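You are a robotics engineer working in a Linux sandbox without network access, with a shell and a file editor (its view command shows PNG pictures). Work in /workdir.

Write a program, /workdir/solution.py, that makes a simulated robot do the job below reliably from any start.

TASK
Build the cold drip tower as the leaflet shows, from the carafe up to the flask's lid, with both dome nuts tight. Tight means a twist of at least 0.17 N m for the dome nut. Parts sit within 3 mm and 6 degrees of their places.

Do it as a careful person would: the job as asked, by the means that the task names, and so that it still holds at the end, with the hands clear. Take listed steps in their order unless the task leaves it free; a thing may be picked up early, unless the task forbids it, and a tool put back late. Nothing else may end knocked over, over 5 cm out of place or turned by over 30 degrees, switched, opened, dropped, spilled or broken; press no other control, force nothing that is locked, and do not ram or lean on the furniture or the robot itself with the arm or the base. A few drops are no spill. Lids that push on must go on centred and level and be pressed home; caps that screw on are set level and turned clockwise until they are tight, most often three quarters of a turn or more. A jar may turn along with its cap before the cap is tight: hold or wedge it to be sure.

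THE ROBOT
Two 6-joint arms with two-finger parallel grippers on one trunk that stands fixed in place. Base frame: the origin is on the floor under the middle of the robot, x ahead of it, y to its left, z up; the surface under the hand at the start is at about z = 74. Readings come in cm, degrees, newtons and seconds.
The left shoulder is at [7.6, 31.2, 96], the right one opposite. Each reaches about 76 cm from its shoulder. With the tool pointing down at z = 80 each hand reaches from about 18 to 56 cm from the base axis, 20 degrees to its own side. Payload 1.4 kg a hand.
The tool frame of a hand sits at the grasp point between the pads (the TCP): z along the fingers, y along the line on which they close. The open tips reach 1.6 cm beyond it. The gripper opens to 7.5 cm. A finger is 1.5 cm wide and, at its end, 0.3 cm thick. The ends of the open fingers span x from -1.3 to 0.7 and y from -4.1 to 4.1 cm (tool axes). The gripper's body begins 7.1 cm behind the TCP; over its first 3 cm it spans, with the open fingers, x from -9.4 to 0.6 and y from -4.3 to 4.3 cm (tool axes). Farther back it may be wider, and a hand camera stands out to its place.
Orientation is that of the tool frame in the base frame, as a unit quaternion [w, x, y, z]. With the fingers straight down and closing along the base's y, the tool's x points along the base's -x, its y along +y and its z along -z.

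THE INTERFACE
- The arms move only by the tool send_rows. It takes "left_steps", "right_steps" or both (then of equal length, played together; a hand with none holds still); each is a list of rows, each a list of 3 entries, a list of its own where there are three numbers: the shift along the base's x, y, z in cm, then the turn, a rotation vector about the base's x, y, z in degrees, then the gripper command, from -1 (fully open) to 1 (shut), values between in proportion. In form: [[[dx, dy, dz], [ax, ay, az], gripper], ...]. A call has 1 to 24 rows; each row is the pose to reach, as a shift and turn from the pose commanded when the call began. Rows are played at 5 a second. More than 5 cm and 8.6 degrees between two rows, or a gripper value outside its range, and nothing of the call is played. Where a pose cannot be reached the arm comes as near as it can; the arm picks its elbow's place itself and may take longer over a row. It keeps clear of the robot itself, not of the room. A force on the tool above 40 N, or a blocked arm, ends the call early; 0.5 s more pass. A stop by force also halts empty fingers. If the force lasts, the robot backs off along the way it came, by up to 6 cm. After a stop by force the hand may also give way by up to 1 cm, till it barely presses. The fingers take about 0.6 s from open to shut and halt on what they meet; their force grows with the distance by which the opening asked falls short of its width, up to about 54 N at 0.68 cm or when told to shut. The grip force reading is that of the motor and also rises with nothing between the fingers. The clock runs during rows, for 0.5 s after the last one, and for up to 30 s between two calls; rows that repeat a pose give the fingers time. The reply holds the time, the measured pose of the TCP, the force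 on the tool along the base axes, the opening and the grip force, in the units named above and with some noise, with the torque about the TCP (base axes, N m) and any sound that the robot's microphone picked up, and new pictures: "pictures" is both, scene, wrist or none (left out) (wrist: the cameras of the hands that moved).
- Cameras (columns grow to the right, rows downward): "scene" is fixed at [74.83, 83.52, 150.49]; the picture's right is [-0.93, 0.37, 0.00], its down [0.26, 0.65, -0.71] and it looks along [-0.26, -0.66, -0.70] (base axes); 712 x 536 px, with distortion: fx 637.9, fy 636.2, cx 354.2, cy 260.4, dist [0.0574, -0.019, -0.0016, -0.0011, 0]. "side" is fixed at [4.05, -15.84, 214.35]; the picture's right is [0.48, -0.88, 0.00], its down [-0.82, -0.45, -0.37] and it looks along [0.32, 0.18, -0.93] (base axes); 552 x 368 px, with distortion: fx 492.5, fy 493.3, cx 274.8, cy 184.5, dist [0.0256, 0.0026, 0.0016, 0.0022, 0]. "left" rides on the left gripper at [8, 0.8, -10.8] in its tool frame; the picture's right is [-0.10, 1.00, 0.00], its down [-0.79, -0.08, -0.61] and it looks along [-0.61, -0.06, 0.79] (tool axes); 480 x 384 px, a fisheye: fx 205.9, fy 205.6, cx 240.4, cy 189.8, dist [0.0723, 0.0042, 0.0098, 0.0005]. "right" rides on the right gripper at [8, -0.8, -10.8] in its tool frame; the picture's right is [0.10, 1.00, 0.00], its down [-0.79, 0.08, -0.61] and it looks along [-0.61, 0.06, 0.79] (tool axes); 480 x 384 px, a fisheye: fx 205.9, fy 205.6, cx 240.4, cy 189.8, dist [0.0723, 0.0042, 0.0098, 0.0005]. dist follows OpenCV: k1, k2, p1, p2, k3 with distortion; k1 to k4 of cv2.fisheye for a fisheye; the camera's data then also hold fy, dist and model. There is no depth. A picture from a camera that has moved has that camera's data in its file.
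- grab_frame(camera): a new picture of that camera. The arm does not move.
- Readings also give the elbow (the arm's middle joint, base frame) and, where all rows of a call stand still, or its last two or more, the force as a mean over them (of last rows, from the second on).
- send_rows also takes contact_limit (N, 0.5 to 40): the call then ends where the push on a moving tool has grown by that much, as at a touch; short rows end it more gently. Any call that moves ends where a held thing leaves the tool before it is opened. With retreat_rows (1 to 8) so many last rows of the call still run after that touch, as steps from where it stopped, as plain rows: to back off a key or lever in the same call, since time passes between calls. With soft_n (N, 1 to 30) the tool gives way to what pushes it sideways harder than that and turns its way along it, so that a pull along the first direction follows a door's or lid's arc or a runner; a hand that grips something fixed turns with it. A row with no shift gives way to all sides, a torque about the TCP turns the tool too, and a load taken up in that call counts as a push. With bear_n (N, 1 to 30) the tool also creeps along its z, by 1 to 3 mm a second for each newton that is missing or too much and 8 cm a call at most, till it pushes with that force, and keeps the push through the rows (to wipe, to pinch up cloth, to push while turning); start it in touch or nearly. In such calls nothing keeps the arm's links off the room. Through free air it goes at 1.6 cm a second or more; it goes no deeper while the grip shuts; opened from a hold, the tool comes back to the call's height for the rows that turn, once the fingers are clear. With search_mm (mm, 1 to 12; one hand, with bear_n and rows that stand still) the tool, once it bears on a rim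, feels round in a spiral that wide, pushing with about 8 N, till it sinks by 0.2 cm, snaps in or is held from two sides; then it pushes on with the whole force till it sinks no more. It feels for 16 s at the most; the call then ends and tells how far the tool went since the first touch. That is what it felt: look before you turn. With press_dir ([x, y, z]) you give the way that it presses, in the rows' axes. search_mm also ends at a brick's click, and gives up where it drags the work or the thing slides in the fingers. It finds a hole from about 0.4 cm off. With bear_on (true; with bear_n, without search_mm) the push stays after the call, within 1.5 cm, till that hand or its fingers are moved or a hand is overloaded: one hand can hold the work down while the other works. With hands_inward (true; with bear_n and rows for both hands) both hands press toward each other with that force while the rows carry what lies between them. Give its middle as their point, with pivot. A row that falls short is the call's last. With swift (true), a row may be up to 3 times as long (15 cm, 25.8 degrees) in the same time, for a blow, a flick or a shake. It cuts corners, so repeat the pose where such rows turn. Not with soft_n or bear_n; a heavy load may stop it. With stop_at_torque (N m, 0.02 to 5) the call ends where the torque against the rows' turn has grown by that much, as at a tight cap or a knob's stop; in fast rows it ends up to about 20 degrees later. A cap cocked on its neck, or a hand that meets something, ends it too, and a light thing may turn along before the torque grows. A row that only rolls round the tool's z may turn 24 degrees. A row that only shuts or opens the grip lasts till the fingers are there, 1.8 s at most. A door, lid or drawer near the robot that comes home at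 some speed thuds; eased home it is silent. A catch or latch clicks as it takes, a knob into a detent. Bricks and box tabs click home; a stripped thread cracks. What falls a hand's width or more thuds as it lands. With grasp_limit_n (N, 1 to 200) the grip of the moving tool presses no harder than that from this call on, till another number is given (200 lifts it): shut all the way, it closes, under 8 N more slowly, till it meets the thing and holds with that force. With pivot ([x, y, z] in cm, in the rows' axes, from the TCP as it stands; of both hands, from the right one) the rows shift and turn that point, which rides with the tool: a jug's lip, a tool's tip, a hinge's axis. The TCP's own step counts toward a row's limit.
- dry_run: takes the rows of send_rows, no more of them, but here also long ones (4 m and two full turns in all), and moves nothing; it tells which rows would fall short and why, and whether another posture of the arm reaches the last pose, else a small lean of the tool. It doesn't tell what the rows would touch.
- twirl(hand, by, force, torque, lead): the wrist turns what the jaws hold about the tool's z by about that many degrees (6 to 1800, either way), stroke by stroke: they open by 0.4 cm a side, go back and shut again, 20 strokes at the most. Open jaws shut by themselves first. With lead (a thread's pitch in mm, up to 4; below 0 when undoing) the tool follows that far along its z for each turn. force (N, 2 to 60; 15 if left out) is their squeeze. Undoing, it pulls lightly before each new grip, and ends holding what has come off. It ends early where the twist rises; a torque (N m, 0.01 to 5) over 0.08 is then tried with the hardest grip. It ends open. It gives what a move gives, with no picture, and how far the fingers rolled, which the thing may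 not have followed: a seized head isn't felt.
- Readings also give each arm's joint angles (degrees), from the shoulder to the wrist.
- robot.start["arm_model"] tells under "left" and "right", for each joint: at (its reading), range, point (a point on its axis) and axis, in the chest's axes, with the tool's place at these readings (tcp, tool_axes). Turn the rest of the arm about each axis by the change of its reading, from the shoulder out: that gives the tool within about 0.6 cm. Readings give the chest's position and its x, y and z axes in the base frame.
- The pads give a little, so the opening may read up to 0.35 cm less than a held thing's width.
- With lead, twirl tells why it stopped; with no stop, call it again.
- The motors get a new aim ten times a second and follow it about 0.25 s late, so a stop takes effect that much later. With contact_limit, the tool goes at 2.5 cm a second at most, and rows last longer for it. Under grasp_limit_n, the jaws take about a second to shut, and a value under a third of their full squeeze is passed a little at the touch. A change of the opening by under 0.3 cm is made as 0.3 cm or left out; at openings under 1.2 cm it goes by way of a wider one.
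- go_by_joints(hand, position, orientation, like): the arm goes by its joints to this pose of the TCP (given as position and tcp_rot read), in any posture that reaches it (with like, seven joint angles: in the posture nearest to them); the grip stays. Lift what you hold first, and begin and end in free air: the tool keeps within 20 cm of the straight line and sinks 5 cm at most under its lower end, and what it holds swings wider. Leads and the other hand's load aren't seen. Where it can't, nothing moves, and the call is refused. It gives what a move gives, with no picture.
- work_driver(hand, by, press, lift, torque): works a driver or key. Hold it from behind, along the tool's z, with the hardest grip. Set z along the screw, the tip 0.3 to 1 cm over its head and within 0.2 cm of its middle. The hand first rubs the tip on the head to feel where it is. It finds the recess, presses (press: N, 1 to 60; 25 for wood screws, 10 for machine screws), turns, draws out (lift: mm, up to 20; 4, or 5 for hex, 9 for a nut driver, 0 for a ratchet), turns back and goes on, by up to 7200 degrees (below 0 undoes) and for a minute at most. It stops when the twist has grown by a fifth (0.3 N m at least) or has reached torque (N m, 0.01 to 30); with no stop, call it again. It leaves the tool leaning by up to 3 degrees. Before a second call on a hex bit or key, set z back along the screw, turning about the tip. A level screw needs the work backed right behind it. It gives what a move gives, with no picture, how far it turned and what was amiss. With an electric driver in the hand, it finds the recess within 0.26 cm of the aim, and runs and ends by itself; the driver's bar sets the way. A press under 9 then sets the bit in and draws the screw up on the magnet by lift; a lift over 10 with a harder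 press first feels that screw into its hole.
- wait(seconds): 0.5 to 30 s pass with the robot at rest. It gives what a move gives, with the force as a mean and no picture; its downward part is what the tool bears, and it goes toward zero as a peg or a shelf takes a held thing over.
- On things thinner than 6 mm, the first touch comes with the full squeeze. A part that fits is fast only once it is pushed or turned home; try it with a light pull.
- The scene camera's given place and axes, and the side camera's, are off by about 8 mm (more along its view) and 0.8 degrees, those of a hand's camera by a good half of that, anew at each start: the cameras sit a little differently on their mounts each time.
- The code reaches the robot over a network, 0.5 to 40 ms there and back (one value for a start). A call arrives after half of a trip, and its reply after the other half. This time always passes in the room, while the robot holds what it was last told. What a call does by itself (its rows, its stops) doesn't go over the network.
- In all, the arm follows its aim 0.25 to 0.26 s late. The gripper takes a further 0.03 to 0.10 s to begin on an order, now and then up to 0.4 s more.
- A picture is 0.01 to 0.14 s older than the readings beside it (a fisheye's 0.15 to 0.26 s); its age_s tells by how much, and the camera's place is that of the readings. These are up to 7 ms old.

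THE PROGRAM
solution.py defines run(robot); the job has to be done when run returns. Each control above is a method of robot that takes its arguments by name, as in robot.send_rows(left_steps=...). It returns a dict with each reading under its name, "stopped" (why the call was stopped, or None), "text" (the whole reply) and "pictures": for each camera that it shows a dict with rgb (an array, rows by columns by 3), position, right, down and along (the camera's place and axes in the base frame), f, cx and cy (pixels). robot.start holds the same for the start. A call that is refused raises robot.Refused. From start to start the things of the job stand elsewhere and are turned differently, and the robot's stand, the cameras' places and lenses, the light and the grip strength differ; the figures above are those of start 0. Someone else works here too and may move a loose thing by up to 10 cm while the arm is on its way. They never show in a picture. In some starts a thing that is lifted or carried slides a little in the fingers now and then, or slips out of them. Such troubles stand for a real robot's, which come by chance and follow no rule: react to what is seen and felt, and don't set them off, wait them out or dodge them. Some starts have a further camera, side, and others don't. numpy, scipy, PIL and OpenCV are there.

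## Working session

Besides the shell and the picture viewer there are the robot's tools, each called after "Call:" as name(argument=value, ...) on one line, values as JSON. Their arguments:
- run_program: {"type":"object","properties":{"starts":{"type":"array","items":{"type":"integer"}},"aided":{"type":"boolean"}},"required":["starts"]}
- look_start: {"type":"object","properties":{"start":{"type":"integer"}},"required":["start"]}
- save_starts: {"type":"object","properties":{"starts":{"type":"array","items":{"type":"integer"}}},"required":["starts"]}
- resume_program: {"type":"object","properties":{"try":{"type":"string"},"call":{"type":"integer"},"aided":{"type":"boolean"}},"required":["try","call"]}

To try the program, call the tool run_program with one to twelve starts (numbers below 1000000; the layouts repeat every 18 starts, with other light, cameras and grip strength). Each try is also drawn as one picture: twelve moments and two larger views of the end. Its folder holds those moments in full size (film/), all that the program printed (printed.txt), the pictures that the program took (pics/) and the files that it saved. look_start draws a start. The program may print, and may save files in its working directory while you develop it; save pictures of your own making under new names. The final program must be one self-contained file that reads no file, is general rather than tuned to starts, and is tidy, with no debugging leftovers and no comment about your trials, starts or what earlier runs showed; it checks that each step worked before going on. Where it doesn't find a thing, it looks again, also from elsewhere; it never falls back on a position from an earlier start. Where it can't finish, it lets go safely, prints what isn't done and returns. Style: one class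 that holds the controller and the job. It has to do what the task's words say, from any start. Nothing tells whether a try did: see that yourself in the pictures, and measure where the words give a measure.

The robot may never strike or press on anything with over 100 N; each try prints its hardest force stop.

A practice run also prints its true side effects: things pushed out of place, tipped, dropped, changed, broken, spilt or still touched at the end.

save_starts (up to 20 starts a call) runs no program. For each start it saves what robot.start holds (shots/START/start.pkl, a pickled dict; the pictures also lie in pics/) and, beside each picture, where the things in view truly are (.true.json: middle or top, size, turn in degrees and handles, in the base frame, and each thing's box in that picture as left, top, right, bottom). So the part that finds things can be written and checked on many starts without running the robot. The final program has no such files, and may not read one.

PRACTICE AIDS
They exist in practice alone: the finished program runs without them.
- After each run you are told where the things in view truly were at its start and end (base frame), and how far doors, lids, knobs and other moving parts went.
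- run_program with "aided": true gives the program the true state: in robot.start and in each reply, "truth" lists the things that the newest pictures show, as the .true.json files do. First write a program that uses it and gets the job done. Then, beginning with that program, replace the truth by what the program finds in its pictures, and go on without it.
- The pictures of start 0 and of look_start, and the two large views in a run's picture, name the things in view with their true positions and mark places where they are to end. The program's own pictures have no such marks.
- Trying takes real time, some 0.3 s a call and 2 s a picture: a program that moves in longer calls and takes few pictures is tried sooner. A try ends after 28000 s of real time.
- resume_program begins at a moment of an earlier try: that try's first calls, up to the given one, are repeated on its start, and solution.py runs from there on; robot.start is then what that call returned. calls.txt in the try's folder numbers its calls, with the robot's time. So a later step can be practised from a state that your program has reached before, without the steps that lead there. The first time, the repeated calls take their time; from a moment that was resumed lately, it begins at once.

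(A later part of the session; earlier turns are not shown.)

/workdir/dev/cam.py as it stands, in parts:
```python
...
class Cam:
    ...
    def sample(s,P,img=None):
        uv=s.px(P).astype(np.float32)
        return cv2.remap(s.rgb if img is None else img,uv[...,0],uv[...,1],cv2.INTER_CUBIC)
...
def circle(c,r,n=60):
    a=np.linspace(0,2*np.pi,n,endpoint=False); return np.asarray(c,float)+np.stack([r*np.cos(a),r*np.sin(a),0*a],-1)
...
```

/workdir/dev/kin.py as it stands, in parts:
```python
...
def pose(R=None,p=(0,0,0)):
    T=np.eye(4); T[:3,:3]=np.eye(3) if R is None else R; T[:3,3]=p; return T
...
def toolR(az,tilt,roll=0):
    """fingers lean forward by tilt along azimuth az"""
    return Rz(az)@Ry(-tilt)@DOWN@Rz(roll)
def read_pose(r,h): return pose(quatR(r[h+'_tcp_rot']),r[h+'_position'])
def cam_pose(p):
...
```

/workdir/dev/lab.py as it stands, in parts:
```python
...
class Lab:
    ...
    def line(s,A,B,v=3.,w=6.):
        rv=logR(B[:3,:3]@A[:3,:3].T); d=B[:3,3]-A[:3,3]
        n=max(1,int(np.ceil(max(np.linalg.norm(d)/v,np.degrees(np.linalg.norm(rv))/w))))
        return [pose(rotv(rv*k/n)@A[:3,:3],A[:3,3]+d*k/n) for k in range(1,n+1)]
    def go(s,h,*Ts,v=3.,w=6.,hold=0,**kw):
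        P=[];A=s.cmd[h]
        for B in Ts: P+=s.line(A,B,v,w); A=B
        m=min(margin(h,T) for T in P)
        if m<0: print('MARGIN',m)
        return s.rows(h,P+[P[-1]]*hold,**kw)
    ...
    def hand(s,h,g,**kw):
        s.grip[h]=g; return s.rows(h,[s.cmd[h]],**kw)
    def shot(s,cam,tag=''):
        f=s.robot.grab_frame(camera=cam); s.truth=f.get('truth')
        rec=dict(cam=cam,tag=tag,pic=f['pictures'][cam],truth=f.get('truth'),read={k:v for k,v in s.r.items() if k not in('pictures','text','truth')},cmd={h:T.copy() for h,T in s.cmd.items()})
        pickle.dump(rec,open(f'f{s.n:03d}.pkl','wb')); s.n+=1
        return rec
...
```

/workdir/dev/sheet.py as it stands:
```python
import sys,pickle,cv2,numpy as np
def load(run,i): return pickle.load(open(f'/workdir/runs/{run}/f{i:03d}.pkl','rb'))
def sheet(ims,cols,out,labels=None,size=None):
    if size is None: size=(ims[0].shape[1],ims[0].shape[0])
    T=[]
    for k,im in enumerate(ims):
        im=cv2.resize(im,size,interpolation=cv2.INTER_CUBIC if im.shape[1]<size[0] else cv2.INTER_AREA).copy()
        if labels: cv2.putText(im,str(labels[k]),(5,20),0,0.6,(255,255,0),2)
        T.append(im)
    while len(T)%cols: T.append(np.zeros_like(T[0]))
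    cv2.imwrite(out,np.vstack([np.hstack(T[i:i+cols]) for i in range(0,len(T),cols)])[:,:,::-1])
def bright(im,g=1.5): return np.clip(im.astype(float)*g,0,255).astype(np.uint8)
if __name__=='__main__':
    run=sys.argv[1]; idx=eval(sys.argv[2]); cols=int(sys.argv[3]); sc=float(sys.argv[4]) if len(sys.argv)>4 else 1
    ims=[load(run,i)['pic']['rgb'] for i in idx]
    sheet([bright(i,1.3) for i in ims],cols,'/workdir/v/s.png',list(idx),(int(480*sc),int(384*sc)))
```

Call:
run_program(starts=[0], aided=true)

```text
start 0: the program ran to its end; ended at 66 s after 52 calls; force stops 0; side effects: none; picture: runs/006_start0/film.png
truly, at the start (base frame, cm): drip tower base middle [52.6, 10.1, 87.8], turned -18.0 degrees; small carafe middle [56.6, 52.0, 78.7], turned -83.0 degrees; drip collar middle [48.2, 51.8, 75.5], turned 81.0 degrees; tower shelf middle [60.3, -12.4, 76.1], turned 69.0 degrees; tower shelf middle [49.7, -18.9, 76.2], turned -89.0 degrees; spacer tube middle [42.2, -9.0, 79.6], turned -89.0 degrees; spacer tube middle [42.7, -29.0, 79.6], turned -89.0 degrees; grounds beaker middle [57.6, 43.6, 78.0], turned -83.0 degrees; stem filter middle [48.2, 42.4, 76.7], turned -83.0 degrees; spreader dish middle [49.2, 34.0, 75.2], turned -83.0 degrees; drip valve middle [41.0, -19.1, 76.4], turned -89.0 degrees; flask seal middle [38.2, 45.8, 75.5], turned -83.0 degrees; water flask middle [58.6, 35.1, 79.1], turned -83.0 degrees; flask lid middle [39.3, 36.8, 75.9], turned -83.0 degrees; dome nut middle [36.6, -11.7, 75.6], turned 91.0 degrees; dome nut middle [37.0, -26.7, 75.6], turned 91.0 degrees
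truly, at the end (base frame, cm): drip tower base middle [39.8, 3.4, 87.8], turned -75.0 degrees; small carafe middle [56.6, 52.0, 78.7], turned -83.0 degrees; drip collar middle [48.2, 51.8, 75.5], turned 81.0 degrees; tower shelf middle [59.4, -13.5, 76.1], turned 72.0 degrees; tower shelf middle [49.0, -20.5, 76.2], turned -87.0 degrees; spacer tube middle [40.6, -11.8, 79.6], turned -84.0 degrees; spacer tube middle [42.7, -31.7, 79.6], turned -84.0 degrees; grounds beaker middle [57.6, 43.6, 78.0], turned -83.0 degrees; stem filter middle [48.2, 42.4, 76.7], turned -83.0 degrees; spreader dish middle [49.2, 34.0, 75.2], turned -83.0 degrees; drip valve middle [40.3, -21.4, 76.4], turned -85.0 degrees; flask seal middle [38.2, 45.8, 75.5], turned -83.0 degrees; water flask middle [58.6, 35.1, 79.1], turned -83.0 degrees; flask lid middle [39.3, 36.8, 75.9], turned -83.0 degrees; dome nut middle [35.6, -14.2, 75.6], turned 95.0 degrees; dome nut middle [36.8, -29.1, 75.6], turned 95.0 degrees
1 in [ 49.32 -19.03  76.34] cmd [ 49.23 -18.94  76.18] [0.6 1.2 1.8] [ 0.    0.05 -0.06] 0.82 0.1 [49.7, -18.9, 76.2] -89.0 0 [75.6, 76.8]
2 spread [ 49.57 -18.92  76.55] cmd [ 49.23 -18.94  76.18] [-0.6 -0.5  0.9] [-0.05 -0.07  0.03] 2.41 0.1 [49.7, -18.8, 76.2] -90.0 0 [75.6, 76.9]
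3 lift [ 48.63 -19.17  79.35] cmd [ 49.23 -18.94  80.18] [ 0.7  0.6 -1.2] [ 0.01 -0.02  0.  ] 2.41 0.0 [48.7, -19.1, 79.0] -90.0 2 [78.2, 79.7]
4 shake [ 49.08 -18.92  80.12] cmd [ 49.23 -18.94  80.18] [0.6 0.1 0.7] [-0.01  0.05  0.01] 2.41 0.1 [49.2, -18.9, 79.8] -90.0 1 [79.1, 80.5]
6 shut [45.4  12.65 81.45] cmd [45.26 12.58 81.29] [0.9 1.  2.9] [-0.54  0.41  0.02] 1.6 24.2 [52.6, 10.1, 87.8] -18.0 0 [74.0, 101.6]
7 lift [44.97 12.78 81.58] cmd [45.26 12.58 82.79] [ 5.3 -1.8 -6.5] [-0.55  0.08  0.03] 1.6 22.4 [52.2, 10.3, 87.8] -17.0 0 [74.0, 101.6]
8 drag [42.47 13.8  81.61] cmd [43.   14.   82.79] [ 5.6 -1.7 -4.8] [-0.47  0.41 -0.04] 1.6 24.3 [50.2, 11.9, 87.8] -11.0 0 [74.0, 101.6]
9 drag [40.16 15.19 81.66] cmd [41.   15.8  82.79] [ 7.2 -2.9 -3.5] [-0.42  0.46 -0.04] 1.6 23.3 [48.2, 13.6, 87.8] -7.0 0 [74.0, 101.6]
10 open [40.83 15.75 81.36] cmd [41.   15.8  81.29] [ 0.1 -0.8 -1.8] [-0.05 -0.04  0.06] 7.48 0.1 [48.2, 13.6, 87.8] -7.0 0 [74.0, 101.6]
12 shut [56.1  12.68 81.47] cmd [55.87 12.78 81.24] [0.2 0.3 1. ] [ 0.08  0.15 -0.03] 1.6 20.8 [48.2, 13.6, 87.8] -7.0 0 [74.0, 101.6]
13 lift [55.95 12.51 81.58] cmd [55.87 12.78 82.74] [ 4.2  3.5 -3.5] [ 0.16  0.05 -0.04] 1.6 21.5 [48.1, 13.5, 87.8] -8.0 0 [74.0, 101.6]
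14 drag [53.97  7.53 81.42] cmd [54.51  7.41 82.74] [ 4.3  3.5 -4.3] [ 0.17  0.12 -0.02] 1.56 20.8 [46.7, 10.9, 87.8] -22.0 0 [74.0, 101.6]
15 drag [50.94  3.16 81.28] cmd [51.64  2.81 82.74] [ 4.6  3.4 -3.9] [0.27 0.21 0.01] 1.56 27.1 [45.1, 8.5, 87.8] -37.0 0 [74.0, 101.6]
16 drag [46.86 -0.77 81.18] cmd [47.58 -0.79 82.74] [5.  4.  0.8] [ 0.32  0.22 -0.04] 1.56 27.0 [43.0, 6.1, 87.8] -53.0 0 [74.0, 101.6]
17 drag [42.14 -3.78 81.13] cmd [42.65 -3.08 82.74] [ 7.1  2.6 -2.3] [ 0.31  0.18 -0.12] 1.56 26.7 [40.7, 4.2, 87.8] -69.0 0 [74.0, 101.6]
STOP stopped in row 6 (right hand): the held thing left the tool; the commanded pose is now the measured one
18 drag [38.04 -4.09 82.49] cmd [38.04 -4.09 82.49] [ 0.9  1.2 -1.2] [-0.12  0.07  0.  ] 0.0 15.3 [39.8, 3.4, 87.8] -75.0 0 [74.0, 101.6]
19 open [37.93 -4.06 81.04] cmd [38.04 -4.09 80.99] [-0.1 -0.4  1.8] [-0.07  0.05  0.04] 7.51 0.0 [39.8, 3.4, 87.8] -75.0 0 [74.0, 101.6]
```

```bash
cd /workdir
python3 -c "
import sys; sys.path.insert(0,'dev')
from sheet import *
R='006_start0'
ims=[bright(load(R,i)['pic']['rgb'],2.2)[::-1,::-1][90:330,90:390] for i in [1,2,4]]
ims+=[bright(load(R,i)['pic']['rgb'],1.8)[60:380,150:550] for i in [15,17,18]]
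sheet(ims,3,'v/s.png',None,(600,480))
"
```

```text
(no output)
```

View /workdir/v/s.png

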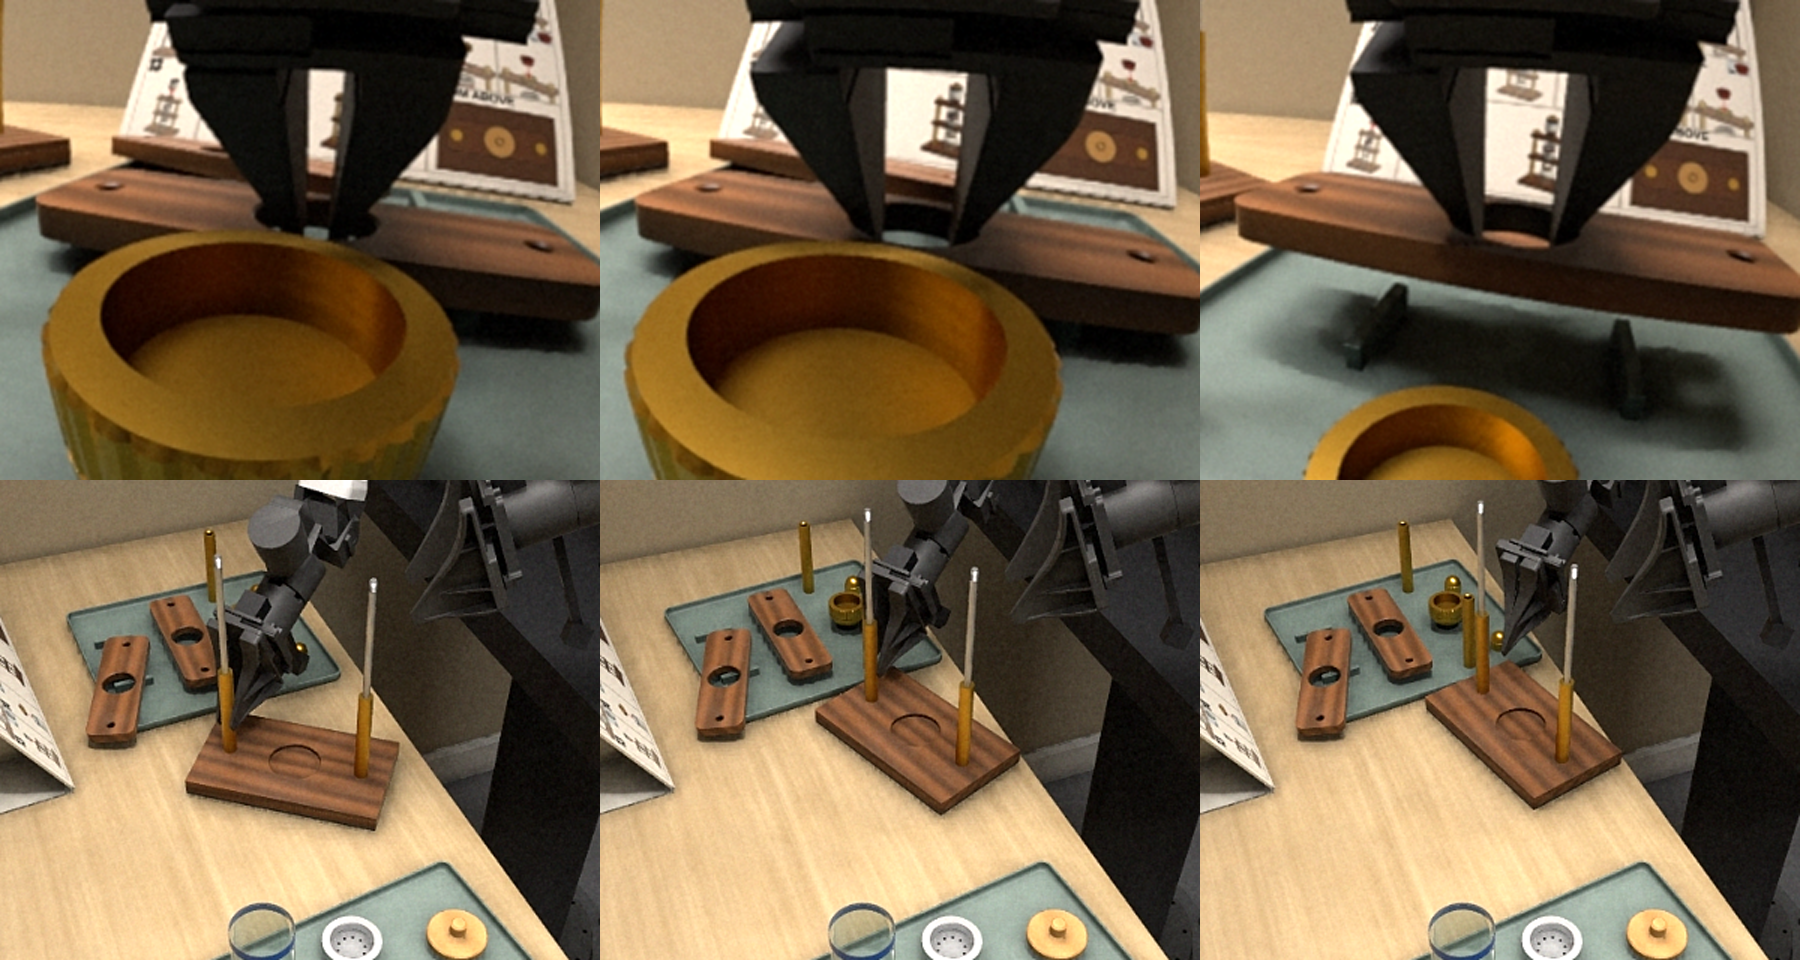

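```bash
cd /workdir
cat > solution.py <<'EOF'
import sys; sys.path.insert(0,'/workdir/dev')
from lab import *
def run(robot):
    L=Lab(robot); h='left'
    p=[70,36,104]
    L.go(h,pose(toolR(10,30),[40,42,108]),pose(toolR(0,75),p),hold=2); L.shot('scene')
    L.hand(h,1); L.shot('scene'); L.hand(h,-1)
    L.go(h,pose(toolR(0,75,90),p),hold=2); L.shot('scene'); L.shot(h)
    L.go(h,pose(toolR(0,75,0),p),pose(toolR(0,75,-90),p),hold=2); L.shot('scene'); L.shot(h)
    L.go(h,pose(toolR(0,75,0),p),pose(toolR(0,25),[56,36,92]),hold=2)
    for g in (-1,-.5,0,.5,1):
        L.hand(h,g); L.robot.wait(seconds=.5); L.shot(h); print(L.n-1,L.r[h+'_finger_gap'])
EOF
```

```text
(no output)
```

Call:
run_program(starts=[12])

```text
start 12: the program ran to its end; ended at 34 s after 29 calls; force stops 0; side effects: none; picture: runs/007_start12/film.png
truly, at the start (base frame, cm): drip tower base middle [39.5, 4.7, 87.8], turned -124.0 degrees; small carafe middle [48.8, 44.7, 78.7], turned -90.0 degrees; drip collar middle [39.3, 44.7, 75.5], turned -90.0 degrees; tower shelf middle [52.9, -29.0, 76.0], turned -77.0 degrees; tower shelf middle [41.5, -23.8, 76.2], turned -90.0 degrees; spacer tube middle [34.3, -13.8, 79.6], turned -90.0 degrees; spacer tube middle [34.3, -33.8, 79.6], turned -90.0 degrees; grounds beaker middle [48.8, 36.2, 78.0], turned -90.0 degrees; stem filter middle [39.3, 36.2, 76.7], turned -90.0 degrees; spreader dish middle [39.3, 27.7, 75.2], turned -90.0 degrees; drip valve middle [32.8, -23.8, 76.4], turned -90.0 degrees; flask seal middle [29.8, 40.7, 75.5], turned -90.0 degrees; water flask middle [48.8, 27.7, 79.1], turned -90.0 degrees; flask lid middle [29.8, 31.7, 75.9], turned -90.0 degrees; dome nut middle [28.6, -16.3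, 75.6], turned 90.0 degrees; dome nut middle [28.6, -31.3, 75.6], turned 90.0 degrees
truly, at the end (base frame, cm): drip tower base middle [39.5, 4.7, 87.8], turned -124.0 degrees; small carafe middle [48.8, 44.7, 78.7], turned -90.0 degrees; drip collar middle [39.3, 44.7, 75.5], turned -90.0 degrees; tower shelf middle [52.9, -29.0, 76.0], turned -77.0 degrees; tower shelf middle [41.5, -23.8, 76.2], turned -90.0 degrees; spacer tube middle [34.3, -13.8, 79.6], turned -90.0 degrees; spacer tube middle [34.3, -33.8, 79.6], turned -90.0 degrees; grounds beaker middle [48.8, 36.2, 78.0], turned -90.0 degrees; stem filter middle [39.3, 36.2, 76.7], turned -90.0 degrees; spreader dish middle [39.3, 27.7, 75.2], turned -90.0 degrees; drip valve middle [32.8, -23.8, 76.4], turned -90.0 degrees; flask seal middle [29.8, 40.7, 75.5], turned -90.0 degrees; water flask middle [48.8, 27.7, 79.1], turned -90.0 degrees; flask lid middle [29.8, 31.7, 75.9], turned -90.0 degrees; dome nut middle [28.6, -16.3, 75.6], turned 90.0 degrees; dome nut middle [28.6, -31.3, 75.6], turned 90.0 degrees
6 7.49
7 5.59
8 3.8
9 1.9
10 0.0
```

```bash
cd /workdir; python3 -c "
import sys; sys.path.insert(0,'dev')
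from sheet import *; from cam import *
R='007_start12'
ims=[]
for i,ax,off in [(0,1,-3),(1,1,-3),(2,0,0),(4,0,0)]:
    f=load(R,i); c=Cam(f['pic']); T=read_pose(f['read'],'left')
    res=25; gz=np.arange(-28*res,4*res)/res; gu=np.arange(-12*res,12*res)/res
    Z,U=np.meshgrid(gz,gu); P=np.zeros(Z.shape+(3,)); P[...,2]=Z; P[...,ax]=U; P[...,1-ax]=off
    im=(255*(c.sample(app(T,P))/255.)**0.55).astype(np.uint8)
    for k in range(-28,4,2): cv2.line(im,((k+28)*res,0),((k+28)*res,24*res),(0,255,0) if k%10==0 else (0,120,0),1) if k%10==0 else cv2.line(im,((k+28)*res,0),((k+28)*res,10),(0,255,0),1)
    for k in range(-12,12,1): cv2.line(im,(0,(k+12)*res),(32*res if k%5==0 else 10,(k+12)*res),(0,255,0),1)
    ims.append(im)
sheet(ims,2,'v/s.png')
"
```

```text
(no output)
```

View /workdir/v/s.png

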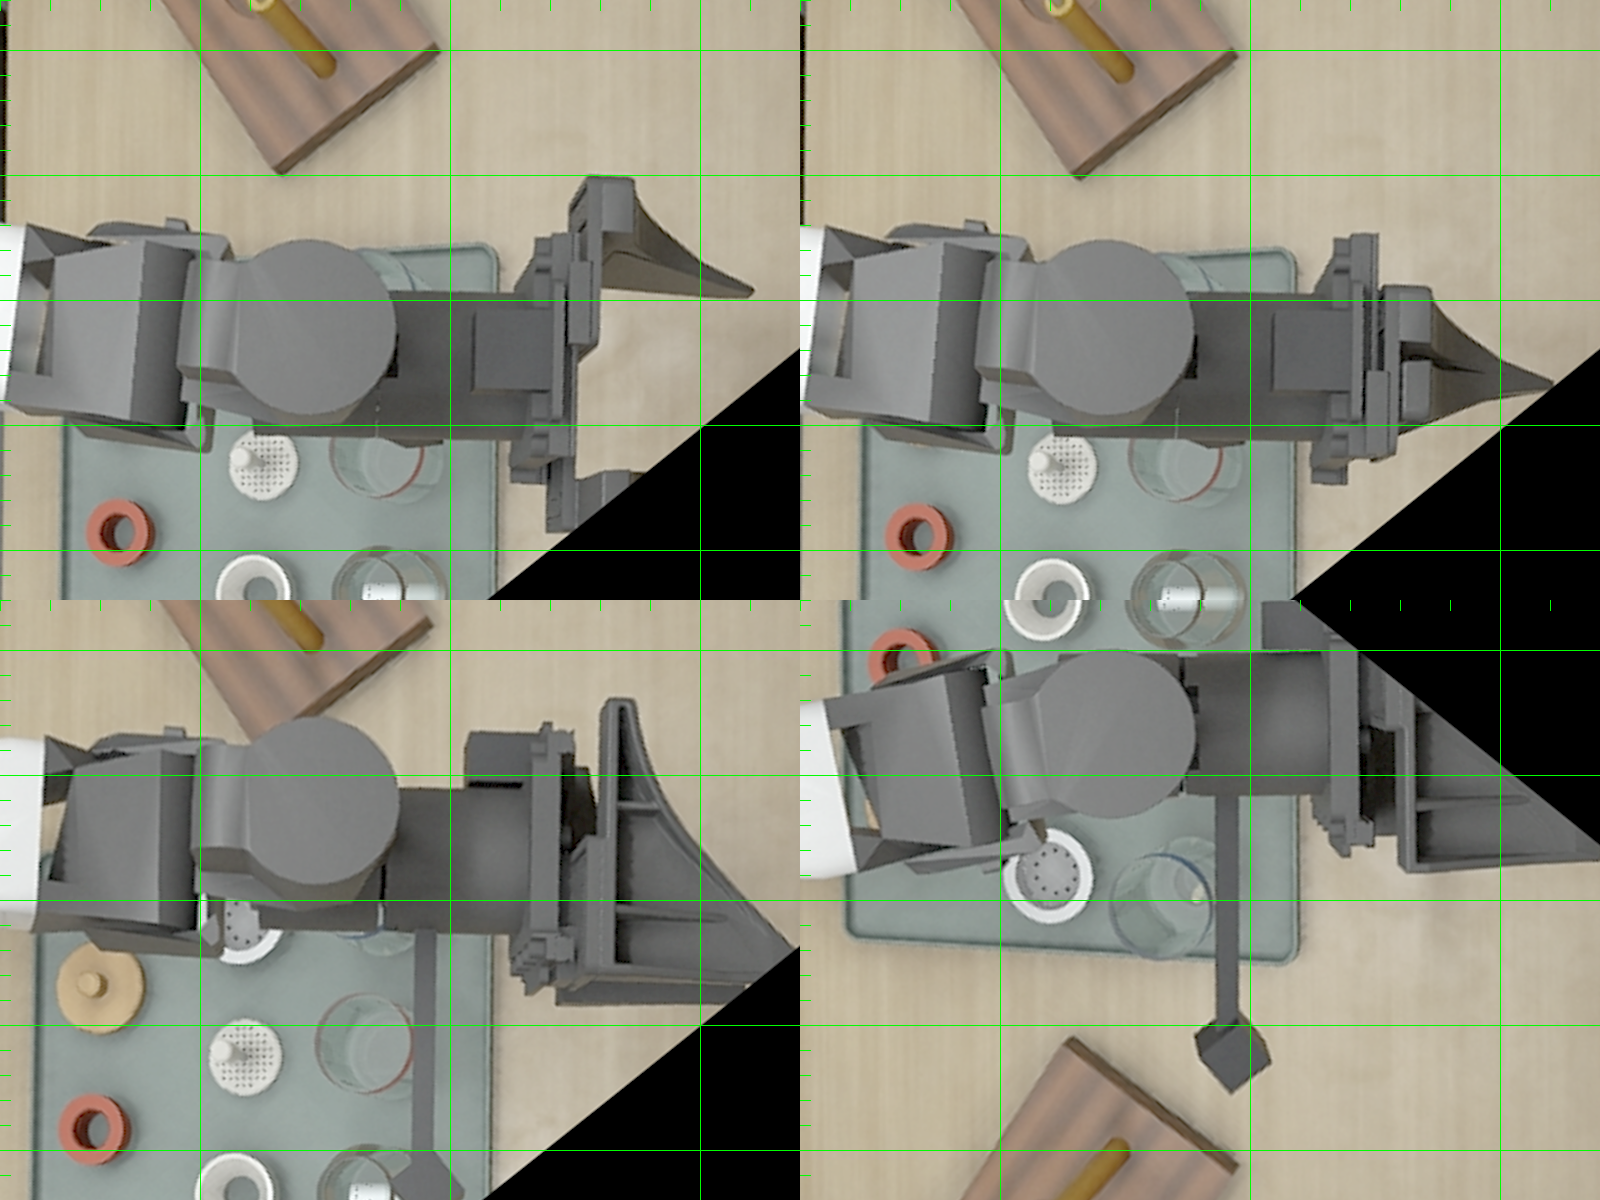

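```bash
cd /workdir
cat > dev/geo.py <<'EOF'
import itertools
from types import SimpleNamespace as Record

import cv2
import numpy as np
from scipy.spatial import ConvexHull
from scipy.spatial.transform import Rotation

# ---------------------------------------------------------------- poses (cm, degrees)

UP = np.array([0.0, 0.0, 1.0])


def unit(v):
    v = np.asarray(v, float)
    return v / (np.linalg.norm(v, axis=-1, keepdims=True) + 1e-12)


def norm(v):
    return float(np.linalg.norm(v))


def wrap(angle, period=360.0):
    return (angle + period / 2) % period - period / 2


def turn(rotvec):
    return cv2.Rodrigues(np.radians(np.asarray(rotvec, float)))[0]


def turn_of(matrix):
    return np.degrees(Rotation.from_matrix(matrix).as_rotvec())


def yaw(angle):
    return turn([0, 0, angle])


def heading(v):
    return float(np.degrees(np.arctan2(v[1], v[0])))


def toward(angle):
    return np.array([np.cos(np.radians(angle)), np.sin(np.radians(angle)), 0.0])


def pose(rotation=None, position=(0, 0, 0)):
    T = np.eye(4)
    if rotation is not None:
        T[:3, :3] = rotation
    T[:3, 3] = position
    return T


def inverse(T):
    return pose(T[:3, :3].T, -T[:3, :3].T @ T[:3, 3])


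def apply(T, points):
    return np.asarray(points, float) @ T[:3, :3].T + T[:3, 3]


def shifted(T, shift):
    return pose(T[:3, :3], T[:3, 3] + shift)


def raised(T, height):
    return shifted(T, height * UP)


def twisted(T, twist):
    """T shifted by twist[:3] and turned about its own origin by twist[3:], in base axes."""
    return pose(turn(twist[3:]) @ T[:3, :3], T[:3, 3] + twist[:3])


def twist_between(A, B):
    return np.r_[B[:3, 3] - A[:3, 3], turn_of(B[:3, :3] @ A[:3, :3].T)]


def about(point, rotvec):
    """The motion that turns round a point."""
    R = turn(rotvec)
    return pose(R, np.asarray(point) - R @ point)


def swing(a, b):
    """The shortest rotation vector that takes direction a to direction b."""
    axis = np.cross(a, b)
    return unit(axis) * np.degrees(np.arctan2(norm(axis), np.dot(a, b)))


def lean_of(T):
    return norm(swing(T[:3, 2], UP))


def tool_axes(azimuth, tilt, roll=0.0):
    """Fingers that point down, leaned forward by tilt along the azimuth."""
    return yaw(azimuth) @ turn([0, -tilt, 0]) @ np.diag([-1.0, 1.0, -1.0]) @ yaw(roll)
EOF
cat > dev/vision.py <<'EOF'
from geo import *
from shapes import *

# ---------------------------------------------------------------- pictures


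def camera_pose(picture):
    u, _, vt = np.linalg.svd(np.array([picture['right'], picture['down'], picture['along']], float).T)
    return pose(u @ vt, picture['position'])


def make_view(picture, tool, mount, gap, cast=(0.0, 0.0)):
    """A hand camera's picture; T is the pose of the tool that carries the camera."""
    rgb = picture['rgb'].astype(np.float32)
    log = np.log(cv2.GaussianBlur(rgb, (0, 0), 0.7) + 6)
    tone = np.dstack([np.log(rgb.mean(2) + 12), log[..., 0] - log[..., 1] - cast[0], log[..., 2] - log[..., 1] - cast[1]])
    inside = cv2.erode((cv2.blur(rgb.max(2), (3, 3)) > 5).astype(np.uint8), np.ones((5, 5), np.uint8))
    return Record(rgb=rgb, tone=tone.astype(np.float32), inside=inside, T=tool.copy(), mount=mount, gap=gap,
                  f=np.array([picture['f'], picture['fy']]), c=np.array([picture['cx'], picture['cy']]),
                  k=np.asarray(picture['dist'], float))


def eye_of(view):
    return view.T @ view.mount


def pixels(view, points):
    eye = eye_of(view)
    q = (points - eye[:3, 3]) @ eye[:3, :3]
    r = np.hypot(q[..., 0], q[..., 1]) + 1e-9
    t = np.arctan2(r, q[..., 2])
    bent = t * np.polyval(np.r_[view.k[::-1], 1.0], t * t)
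    return q[..., :2] * (bent / r)[..., None] * view.f + view.c


def sample(image, uv):
    uv = np.asarray(uv, np.float32)
    return cv2.remap(image, uv[..., 0], uv[..., 1], cv2.INTER_LINEAR, borderMode=cv2.BORDER_REPLICATE)


def in_picture(view, uv, border=3):
    size = np.array(view.rgb.shape[1::-1])
    return np.all((uv > border) & (uv < size - 1 - border), -1) & (np.linalg.norm((uv - view.c) / view.f, axis=-1) < 1.2)


def crosses(solid, eye, ends):
    """Which of the segments from the eye to the ends pass through a convex solid."""
    ray = ends - eye
    if solid.kind == 'hull':
        rate, depth = ray @ solid.planes[:, :3].T, solid.planes[:, :3] @ eye + solid.planes[:, 3]
        t = -depth / np.where(np.abs(rate) < 1e-9, 1e-9, rate)
        entering = rate < -1e-9
        return np.maximum(np.where(entering, t, 0).max(1), 0) < np.minimum(np.where(entering, 1, t).min(1), 1)
    dz = np.where(np.abs(ray[:, 2]) < 1e-9, 1e-9, ray[:, 2])
    ta, tb = (solid.z0 - eye[2]) / dz, (solid.z1 - eye[2]) / dz
    lo, hi = np.maximum(np.minimum(ta, tb), 0), np.minimum(np.maximum(ta, tb), 1)
    slope = (solid.r1 - solid.r0) / (solid.z1 - solid.z0)
    r, dr, e = solid.r0 + slope * (eye[2] - solid.z0), slope * dz, eye[:2] - solid.at
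    a, b, c = (ray[:, :2] ** 2).sum(1) - dr * dr, ray[:, :2] @ e - r * dr, e @ e - r * r
    t = np.stack([lo, hi, np.clip(-b / np.where(np.abs(a) < 1e-9, 1e-9, a), lo, np.maximum(lo, hi))])
    return (lo < hi) & ((a * t * t + 2 * b * t + c).min(0) < 0)


def solid_edges(solid, eye, step):
    """Candidate edges of a solid in its own frame: points, tangents, points within the material, and which are creases."""
    out = []

    def ring(r, z, within, crease, at):
        count = int(np.clip(2 * np.pi * r / step, 12, 72))
        a = (np.arange(count) + 0.5) * 2 * np.pi / count + np.arctan2(*(eye[:2] - at)[::-1])
        radial = np.stack([np.cos(a), np.sin(a), 0 * a], 1)
        out.append((np.r_[at, z] + r * radial, np.cross(UP, radial), np.r_[at, within[1]] + within[0] * radial, crease))

    def line(a, b, within, crease=False):
        count = max(1, int(round(norm(b - a) / step)))
        points = a + np.outer((np.arange(count) + 0.5) / count, b - a)
        out.append((points, np.tile(unit(b - a), (count, 1)), np.tile(within, (count, 1)), crease))

    if solid.kind == 'hull':
        for a, b, crease in solid.lines:
            line(a, b, solid.middle, crease)
    elif solid.kind == 'bore':
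        ring(solid.r0, solid.z0, (solid.r0 + 0.2, solid.z0), True, solid.at)
    else:
        middle = (solid.z0 + solid.z1) / 2
        for r, z in ((solid.r0, solid.z0), (solid.r1, solid.z1)):
            band = solid.kind == 'band'
            ring(r, z, (r, middle) if band else (0, middle), band or (solid.crease and z == solid.z1), solid.at)
        e = eye[:2] - solid.at
        cosine = (solid.r0 + (solid.r1 - solid.r0) * (eye[2] - solid.z0) / (solid.z1 - solid.z0)) / (norm(e) + 1e-9)
        if abs(cosine) < 0.95:
            for side in (-1, 1):
                radial = toward(heading(e) + side * np.degrees(np.arccos(cosine)))
                line(np.r_[solid.at, solid.z0] + solid.r0 * radial, np.r_[solid.at, solid.z1] + solid.r1 * radial,
                     np.r_[solid.at, middle])
    points, tangents, within = (np.vstack([o[i] for o in out]) for i in range(3))
    return points, tangents, within, np.concatenate([np.full(len(o[0]), o[3]) for o in out])


def hidden(view, points, bodies):
    eye = eye_of(view)[:3, 3]
    ends = points - 0.12 * unit(points - eye)
    blocked = np.zeros(len(points), bool)
    for T, solids in [(b.T, b.solids) for b in bodies] + [(view.T, hand_solids(round(view.gap, 1)))]:
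        back = inverse(T)
        local_eye, local_ends = apply(back, eye), apply(back, ends)
        for solid in solids:
            if solid.opaque:
                blocked |= crosses(solid, local_eye, local_ends)
    return blocked


def edges_of(view, body, others=(), spacing=3.0, occlude=True):
    """The edges of a body that a view shows, with their place, outward normal and motion in the picture."""
    eye = apply(inverse(body.T), eye_of(view)[:3, 3])
    found = []
    for solid in body.solids:
        if solid.colour is None:
            continue
        step = spacing * solid.spacing * max(norm(solid.middle - eye), 8.0) / view.f[0]
        points, tangents, within, crease = solid_edges(solid, eye, step)
        outward = unit(np.cross(points - eye, tangents))
        outward *= np.where(((within - points) * outward).sum(1) > 0, -1, 1)[:, None]
        beside = eye + 3 * (points - eye + outward * np.linalg.norm(points - eye, axis=1)[:, None] * 0.5 / view.f[0])
        keep = np.ones(len(points), bool)
        for other in body.solids:
            if other.kind in ('cone', 'hull') and other.colour == solid.colour:
                keep &= ~crosses(other, eye, beside)
        keep |= crease
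        found.append((points[keep], tangents[keep], outward[keep], np.tile(COLOURS[solid.colour], (keep.sum(), 1))))
    points, tangents, outward, colours = (np.vstack([f[i] for f in found]) for i in range(4))
    points, tangents, outward = apply(body.T, points), tangents @ body.T[:3, :3].T, outward @ body.T[:3, :3].T
    uv = pixels(view, points)
    keep = in_picture(view, uv)
    if occlude:
        keep &= ~hidden(view, points, [body] + [o for o in others if o is not body])
    points, tangents, outward, colours, uv = points[keep], tangents[keep], outward[keep], colours[keep], uv[keep]
    rate = np.stack([(pixels(view, points + 0.01 * axis) - uv) * 100 for axis in np.eye(3)], -1)
    normal = unit(np.einsum('nij,nj->ni', rate, tangents)[:, ::-1] * [1, -1])
    normal *= np.sign(np.einsum('ni,nij,nj->n', normal, rate, outward))[:, None]
    return Record(points=points, uv=uv, normal=normal, rate=rate, colours=colours)


def joined(edge_sets):
    return Record(**{key: np.concatenate([getattr(e, key) for e in edge_sets]) for key in vars(edge_sets[0])})


def twist_rate(edges, origin):
    """How the edges move in the picture per unit of twist about the origin."""
    arm = (edges.points - origin)[:, None, :]
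    return np.concatenate([edges.rate, np.radians(np.cross(arm, edges.rate))], -1)


def likeness(tone, colours):
    """How well tones fit materials, given as chroma, its spread, and the range of brightness."""
    miss = ((tone[..., 1:] - colours[..., :2]) / colours[..., 2:4]) ** 2
    light = np.maximum(np.maximum(colours[..., 4] - tone[..., 0], tone[..., 0] - colours[..., 5]), 0) / 0.3
    return 1 / (1 + (0.25 * (miss[..., 0] + miss[..., 1]) + light * light) ** 2)


def edge_score(view, uv, normal, colours, reach):
    inner, outer = sample(view.tone, uv - reach * normal), sample(view.tone, uv + reach * normal)
    step = (inner - outer) ** 2
    contrast = step[..., 0] + 5 * (step[..., 1] + step[..., 2])
    return contrast / (contrast + 0.04) * (0.15 + 0.85 * likeness(inner, colours)) * (1 - 0.4 * likeness(outer, colours))


def search(view, edges, rate, spread, count=1500):
    """The twist, within about 2.5 spreads, that lays the edges best on the picture."""
    if len(edges.uv) < 6:
        return np.zeros(6)
    pick = np.linspace(0, len(edges.uv) - 1, min(len(edges.uv), 160)).astype(int)
    uv, normal, colours = (a[pick].astype(np.float32) for a in (edges.uv, edges.normal, edges.colours))
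    rate = (rate[pick] * spread).astype(np.float32)
    width = float(np.sqrt((rate ** 2).sum((1, 2)).mean()))
    random = np.random.default_rng(0)
    best = np.zeros((1, 6), np.float32)
    for scale, keep in ((1.15, 30), (0.4, 12), (0.16, 5), (0.06, 1)):
        trials = np.repeat(best, count // len(best), 0)
        trials = np.vstack([best, trials + scale * random.standard_normal(trials.shape)]).astype(np.float32)
        moved = uv + (trials @ rate.reshape(-1, 6).T).reshape(len(trials), -1, 2)
        score = edge_score(view, moved, normal, colours, float(np.clip(0.25 * width * scale, 1.5, 3.5)))
        score = (score * in_picture(view, moved)).mean(1) - 0.003 * (trials[:, spread > 0] ** 2).sum(1)
        best = trials[np.argsort(-score)[:keep]]
        count = max(count // 2, 300)
    return best[0] * spread


def find_edges(view, edges, reach):
    """How far along its normal the picture shows each edge, and how clearly."""
    steps = np.arange(-reach - 1, reach + 1.01, 0.5)
    line = edges.uv[:, None] + steps[:, None] * edges.normal[:, None]
    side = edges.normal[:, None, ::-1] * [0.8, -0.8]
    profile = (sample(view.rgb, line - side) + sample(view.rgb, line) + sample(view.rgb, line + side)) / 3
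    slope = profile[:, 2:] - profile[:, :-2]
    grey = slope.mean(2, keepdims=True)
    slope = np.sqrt(grey[..., 0] ** 2 + 4 * ((slope - grey) ** 2).mean(2))
    strength = slope / (0.5 * profile[:, 1:-1].mean(2) + 25)
    middle = steps[2:-2]
    peak = (slope[:, 1:-1] >= slope[:, :-2]) & (slope[:, 1:-1] > slope[:, 2:])
    fits = 0.3 + 0.7 * likeness(sample(view.tone, line[:, 2:-2] - 1.5 * edges.normal[:, None]), edges.colours[:, None])
    clear = strength[:, 1:-1] ** 2 / (strength[:, 1:-1] ** 2 + 0.01) * fits * peak
    index = np.argmax(clear * np.exp(-0.5 * (middle / (0.8 * reach)) ** 2), 1)
    rows = np.arange(len(index))
    a, b, c = (slope[rows, index + i] for i in range(3))
    return middle[index] + 0.25 * np.clip((a - c) / np.minimum(a - 2 * b + c, -1e-6), -1, 1), clear[rows, index]


def refine(sights, movers, others=(), reaches=(4, 3, 2, 2)):
    """Fits poses to the pictures by least squares.

    sights are (view, body) pairs; movers are (view or body, expected pose, spread of its twist). Gives the share of
    each sight's edges that were found, and the spread of each mover's twist after the fit."""
    slots = {id(m[0]): slice(6 * i, 6 * i + 6) for i, m in enumerate(movers)}
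    prior = 1 / np.maximum(np.concatenate([m[2] for m in movers]), 1e-4) ** 2
    for reach in reaches:
        rows, offsets, weights = [], [], []
        for view, body in sights:
            edges = edges_of(view, body, others, occlude=body.name != 'fingers')
            row = np.zeros((len(edges.uv), len(prior)))
            for mover, sign in ((body, 1), (view, -1)):
                if id(mover) in slots:
                    row[:, slots[id(mover)]] = sign * np.einsum('ni,nij->nj', edges.normal, twist_rate(edges, mover.T[:3, 3]))
            offset, clear = find_edges(view, edges, reach) if len(row) else (np.zeros(0), np.zeros(0))
            rows.append(row)
            offsets.append(offset)
            weights.append(clear)
        row, offset, clear = np.vstack(rows), np.concatenate(offsets), np.concatenate(weights)
        pull = prior * np.concatenate([twist_between(m[0].T, m[1]) for m in movers])
        step = np.zeros(len(prior))
        for width in (reach, reach / 2, reach / 3, max(reach / 4, 0.6)):
            weight = clear / (1 + ((offset - row @ step) / width) ** 2) ** 2 / EDGE_NOISE ** 2
            normal_matrix = (row.T * weight) @ row + np.diag(prior)
            step = np.linalg.solve(normal_matrix, (row.T * weight) @ offset + pull)
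        for mover in movers:
            mover[0].T = twisted(mover[0].T, step[slots[id(mover[0])]])
    good = (np.abs(offset - row @ step) < 1.0) & (clear > 0.25)
    parts = np.split(good, np.cumsum([len(o) for o in offsets])[:-1])
    return [p.sum() / max(len(p), 12) for p in parts], np.sqrt(np.diag(np.linalg.inv(normal_matrix))).reshape(-1, 6)
EOF
cat > dev/shapes.py <<'EOF'
from geo import *
from functools import lru_cache
EDGE_NOISE = 0.8
COLOURS = {k: (0, 0, 9, 9, 0, 9) for k in 'walnut brass steel white red beech blue maroon brown glass tray black table'.split()}


def cone(r0, z0, r1, z1, colour, at=(0, 0), kind='cone', crease=False, opaque=True, spacing=1.0):
    return Record(kind=kind, r0=r0, z0=z0, r1=r1, z1=z1, at=np.array(at, float), colour=colour, crease=crease,
                  opaque=opaque and kind == 'cone' and colour != 'glass', middle=np.array([*at, (z0 + z1) / 2]), spacing=spacing)


def bore(r, z, colour, at=(0, 0)):
    return cone(r, z, r, z, colour, at, kind='bore')


def band(r, z0, z1, colour):
    return cone(r, z0, r, z1, colour, kind='band')


def hull(corners, colour=None, lines=(), opaque=True, spacing=1.0):
    corners = np.asarray(corners, float)
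    planes = ConvexHull(corners).equations
    planes = planes[np.unique(planes.round(4), axis=0, return_index=True)[1]]
    return Record(kind='hull', planes=planes, colour=colour, lines=lines, opaque=opaque, middle=corners.mean(0), spacing=spacing)


def slab(hx, hy, corner, z0, z1, colour, crease=False, opaque=True, spacing=1.5):
    arcs = np.radians(np.arange(4)[:, None] * 90 + (np.linspace(0, 90, 4) if corner else np.zeros(1)))
    signs = np.array([[1, 1], [-1, 1], [-1, -1], [1, -1]])[:, None]
    outline = (signs * [hx - corner, hy - corner] + corner * np.stack([np.cos(arcs), np.sin(arcs)], -1)).reshape(-1, 2)
    low, high = (np.c_[outline, np.full(len(outline), z)] for z in (z0, z1))
    lines = [(ring[i - 1], ring[i], crease and ring is high) for ring in (low, high) for i in range(len(outline))]
    lines += [(a, b, False) for a, b in zip(low, high)]
    return hull(np.vstack([low, high]), colour, lines, opaque, spacing)


def lathe(colour, *profile):
    """Stacked cones from (radius, height) points; the last one's top edge shows as a crease."""
    solids = [cone(*a, *b, colour) for a, b in zip(profile, profile[1:]) if b[1] > a[1]]
    return solids


@lru_cache(maxsize=None)
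def hand_solids(gap):
    g = gap / 2
    solids = [hull(list(itertools.product((-9.4, 0.9), (-5.0, 5.0), (-20, -5.3))))]
    for s in (-1, 1):
        solids.append(hull([(x, s * (g + y), z) for x, y, z in ((0.6, 0, 1.65), (-0.4, 0, 1.65), (0.6, 0.35, 1.65), (-0.4, 0.35, 1.65),
                    (0.8, 0, -5.5), (0.8, 2.9, -5.5), (0.8, 2.9, -4.4), (-7.5, 0, -4.4), (-7.5, 2.6, -4.4), (-7.5, 0, -5.5))]))
    return solids


def build_shapes():
    rods = [(x, 0) for x in (-7.8, 7.8)]
    S = {}
    S['base'] = [slab(11, 6.5, 0, 0.0, 2.0, 'walnut', spacing=2)] + [s for at in rods for s in (
        cone(.8, 2.0, .8, 13.6, 'brass', at, spacing=2), cone(.4, 13.6, .4, 27.6, 'steel', at, spacing=2))]
    S['shelf'] = [slab(9.5, 2.9, 1.2, 0, 1.2, 'walnut'), bore(2.1, 1.2, 'walnut')] + [bore(.5, 1.2, 'walnut', at) for at in rods]
    S['trayL'] = [slab(13.6, 15.3, 1.5, 0, .8, 'tray', opaque=False, spacing=3)]
    S['trayR'] = [slab(13.5, 15.0, 1.5, 0, .8, 'tray', opaque=False, spacing=3)]
    S['carafe'] = lathe('glass', (2.9, 0), (2.9, 5.6), (2.0, 7.6)) + [band(2.05, 7.6, 8.6, 'brown')]
    S['beaker'] = lathe('glass', (2.0, 0), (2.0, 1), (2.75, 1), (2.75, 6.3)) + [band(2.8, 6.3, 7.2, 'maroon')]
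    S['flask'] = lathe('glass', (1.0, 0), (1.0, 1.8), (2.85, 1.8), (2.85, 8.5)) + [band(2.9, 8.5, 9.5, 'blue')]
    S['collar'] = lathe('white', (1.6, 0), (1.6, .8), (2.5, .8), (2.5, 2.2))
    S['dish'] = lathe('steel', (2.4, 0), (2.4, .7), (2.9, .7), (2.9, 1.7)) + [bore(2.1, 1.7, 'steel')]
    S['filter'] = lathe('white', (2.4, 0), (2.4, .5), (.3, .5), (.3, 3.3), (.7, 3.3), (.7, 4.7))
    S['seal'] = lathe('red', (1.7, 0), (1.7, 1.4), (2.2, 1.4), (2.2, 2.3)) + [bore(1.15, 2.3, 'red')]
    S['lid'] = lathe('beech', (2.5, 0), (2.5, .9), (2.95, .9), (2.95, 1.6), (.75, 1.6), (.75, 3.1))
    S['valve'] = lathe('brass', (.4, 0), (.4, 1.4), (2.0, 1.4), (2.0, 2.4), (2.5, 2.4), (2.5, 4.0)) + [bore(1.8, 4.0, 'brass')]
    S['nut'] = lathe('brass', (1.2, 0), (1.2, 1.3), (1.0, 1.85), (.55, 2.28))
    S['spacer'] = lathe('brass', (.8, 0), (.8, 10.5))
    return S


SHAPES = build_shapes()


def body(name, T):
    return Record(name=name, T=np.array(T), solids=SHAPES[name])
EOF
cat > dev/dv.py <<'EOF'
# dev helpers for vision
import sys,pickle,json,time
sys.path.insert(0,'/workdir/dev')
from vision import *
from sheet import load,sheet,bright
np.set_printoptions(precision=2,suppress=True,linewidth=180)
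NAMES={'drip tower base':'base','small carafe':'carafe','drip collar':'collar','tower shelf':'shelf','spacer tube':'spacer','grounds beaker':'beaker','stem filter':'filter','spreader dish':'dish','drip valve':'valve','flask seal':'seal','water flask':'flask','flask lid':'lid','dome nut':'nut'}
def read_pose(r,h):
    q=r[h+'_tcp_rot']; return pose(Rotation.from_quat([q[1],q[2],q[3],q[0]]).as_matrix(),r[h+'_position'])
def nominal_mount(h):
    s=1 if h=='left' else -1
    R=np.array([[-0.0995*s,0.995,0],[-0.7882,-0.0788*s,-0.6103],[-0.6073,-0.0607*s,0.7922]]).T
    u,_,vt=np.linalg.svd(R); return pose(u@vt,[8,0.8*s,-10.8])
def truth_bodies(truth,maxtilt=1):
    B=[]
    for t in truth:
        b=body(NAMES[t['name']],pose(yaw(t['yaw']),np.array(t['centre'])-[0,0,t['size'][2]/2])); b.tilt=t['tilt']
        if t['tilt']==0: b.T[2,3]=t['foot_top_z'][0]
        B.append(b)
    return B
def frame_view(f,mount=None,cast=(0,0)):
    h=f['cam']; T=read_pose(f['read'],h); M=inverse(T)@camera_pose(f['pic'])
    v=make_view(f['pic'],T,M if mount is None else mount,f['read'][h+'_finger_gap'],cast); v.read=T; v.hand=h; v.given=M
    return v
def start_frames(s):
    d=pickle.load(open(f'/workdir/shots/{s}/start.pkl','rb'))
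    tr={}
    for c in ('scene','side','left','right'):
        for t in json.load(open(f'/workdir/shots/{s}/pics/000_{c}.true.json'))['things']: tr[(t['name'],tuple(t['centre']))]=t
    return [dict(cam=h,pic=d['pictures'][h],read=d,truth=list(tr.values())) for h in ('left','right')]
def overlay(v,bodies,sc=2,gain=None,others=None,crop=None,flip=False):
    g=gain or 150/np.percentile(v.rgb,80)
    im=cv2.resize(np.clip(v.rgb*g,0,255).astype(np.uint8),None,fx=sc,fy=sc,interpolation=cv2.INTER_CUBIC)
    for b in bodies:
        e=edges_of(v,b,bodies if others is None else others,occlude=b.name!='fingers')
        if not len(e.uv): continue
        o,c=find_edges(v,e,2)
        for uv,oo,cc in zip(e.uv,o,c):
            p=np.round(((uv+.5)*sc-.5)*16).astype(int)
            cv2.circle(im,tuple(int(x) for x in p),int(8+2*sc),(0,255,0) if abs(oo)<1 and cc>.25 else (255,0,255),-1,cv2.LINE_AA,4)
    if crop is not None:
        (x,y),r=crop; im=cv2.getRectSubPix(im,(int(2*r*sc),int(2*r*sc)),(float((x+.5)*sc-.5),float((y+.5)*sc-.5)))
    return im[::-1,::-1].copy() if flip else im
def locate_cam(v,B,sp=np.array([.35,.35,.35,3,3,3])):
    T0=v.T.copy()
    e=joined([edges_of(v,b,B) for b in B])
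    v.T=twisted(v.T,search(v,e,-twist_rate(e,v.T[:3,3]),sp,4000))
    return refine([(v,b) for b in B],[(v,T0,sp)],B,(5,3,2,2))
EOF
python3 -c "
import sys; sys.path.insert(0,'dev')
from dv import *
ims=[]
for i in [1,3,9,12,16,17]:
    f=load('003_start0',i); v=frame_view(f); B=[b for b in truth_bodies(f['truth']) if b.tilt==0]
    t=time.time(); sh,sg=locate_cam(v,B); print(i,twist_between(v.read,v.T),sg[0],np.mean(sh),time.time()-t)
    ims.append(overlay(v,B)[:560,100:860])
sheet(ims,3,'v/s.png',None,(640,472))
"
```

```text
1 [-0.09  0.16 -0.3   2.21 -2.58 -4.26] [0.03 0.02 0.04 0.07 0.17 0.05] 0.38168197152303596 0.4402930736541748
3 [-0.03  0.16  0.09  3.44 -2.24 -3.49] [0.02 0.02 0.03 0.07 0.13 0.05] 0.37951556285804744 0.40769338607788086
9 [ 0.39 -0.32  0.72  3.1  -2.73 -3.28] [0.11 0.05 0.04 0.08 0.21 0.04] 0.6818366022915531 0.3931140899658203
12 [ 0.4  -0.42  0.41  1.93 -4.72 -3.15] [0.03 0.03 0.04 0.06 0.14 0.05] 0.516576901611346 0.4717850685119629
16 [ 0.28  0.71  0.37 -2.37 -1.26  2.17] [0.02 0.01 0.03 0.03 0.09 0.03] 0.8273045983314934 0.3964080810546875
17 [ 0.05  0.81  0.45 -2.5  -0.89  1.31] [0.02 0.01 0.02 0.03 0.07 0.03] 0.7203972442915457 0.4538109302520752
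```

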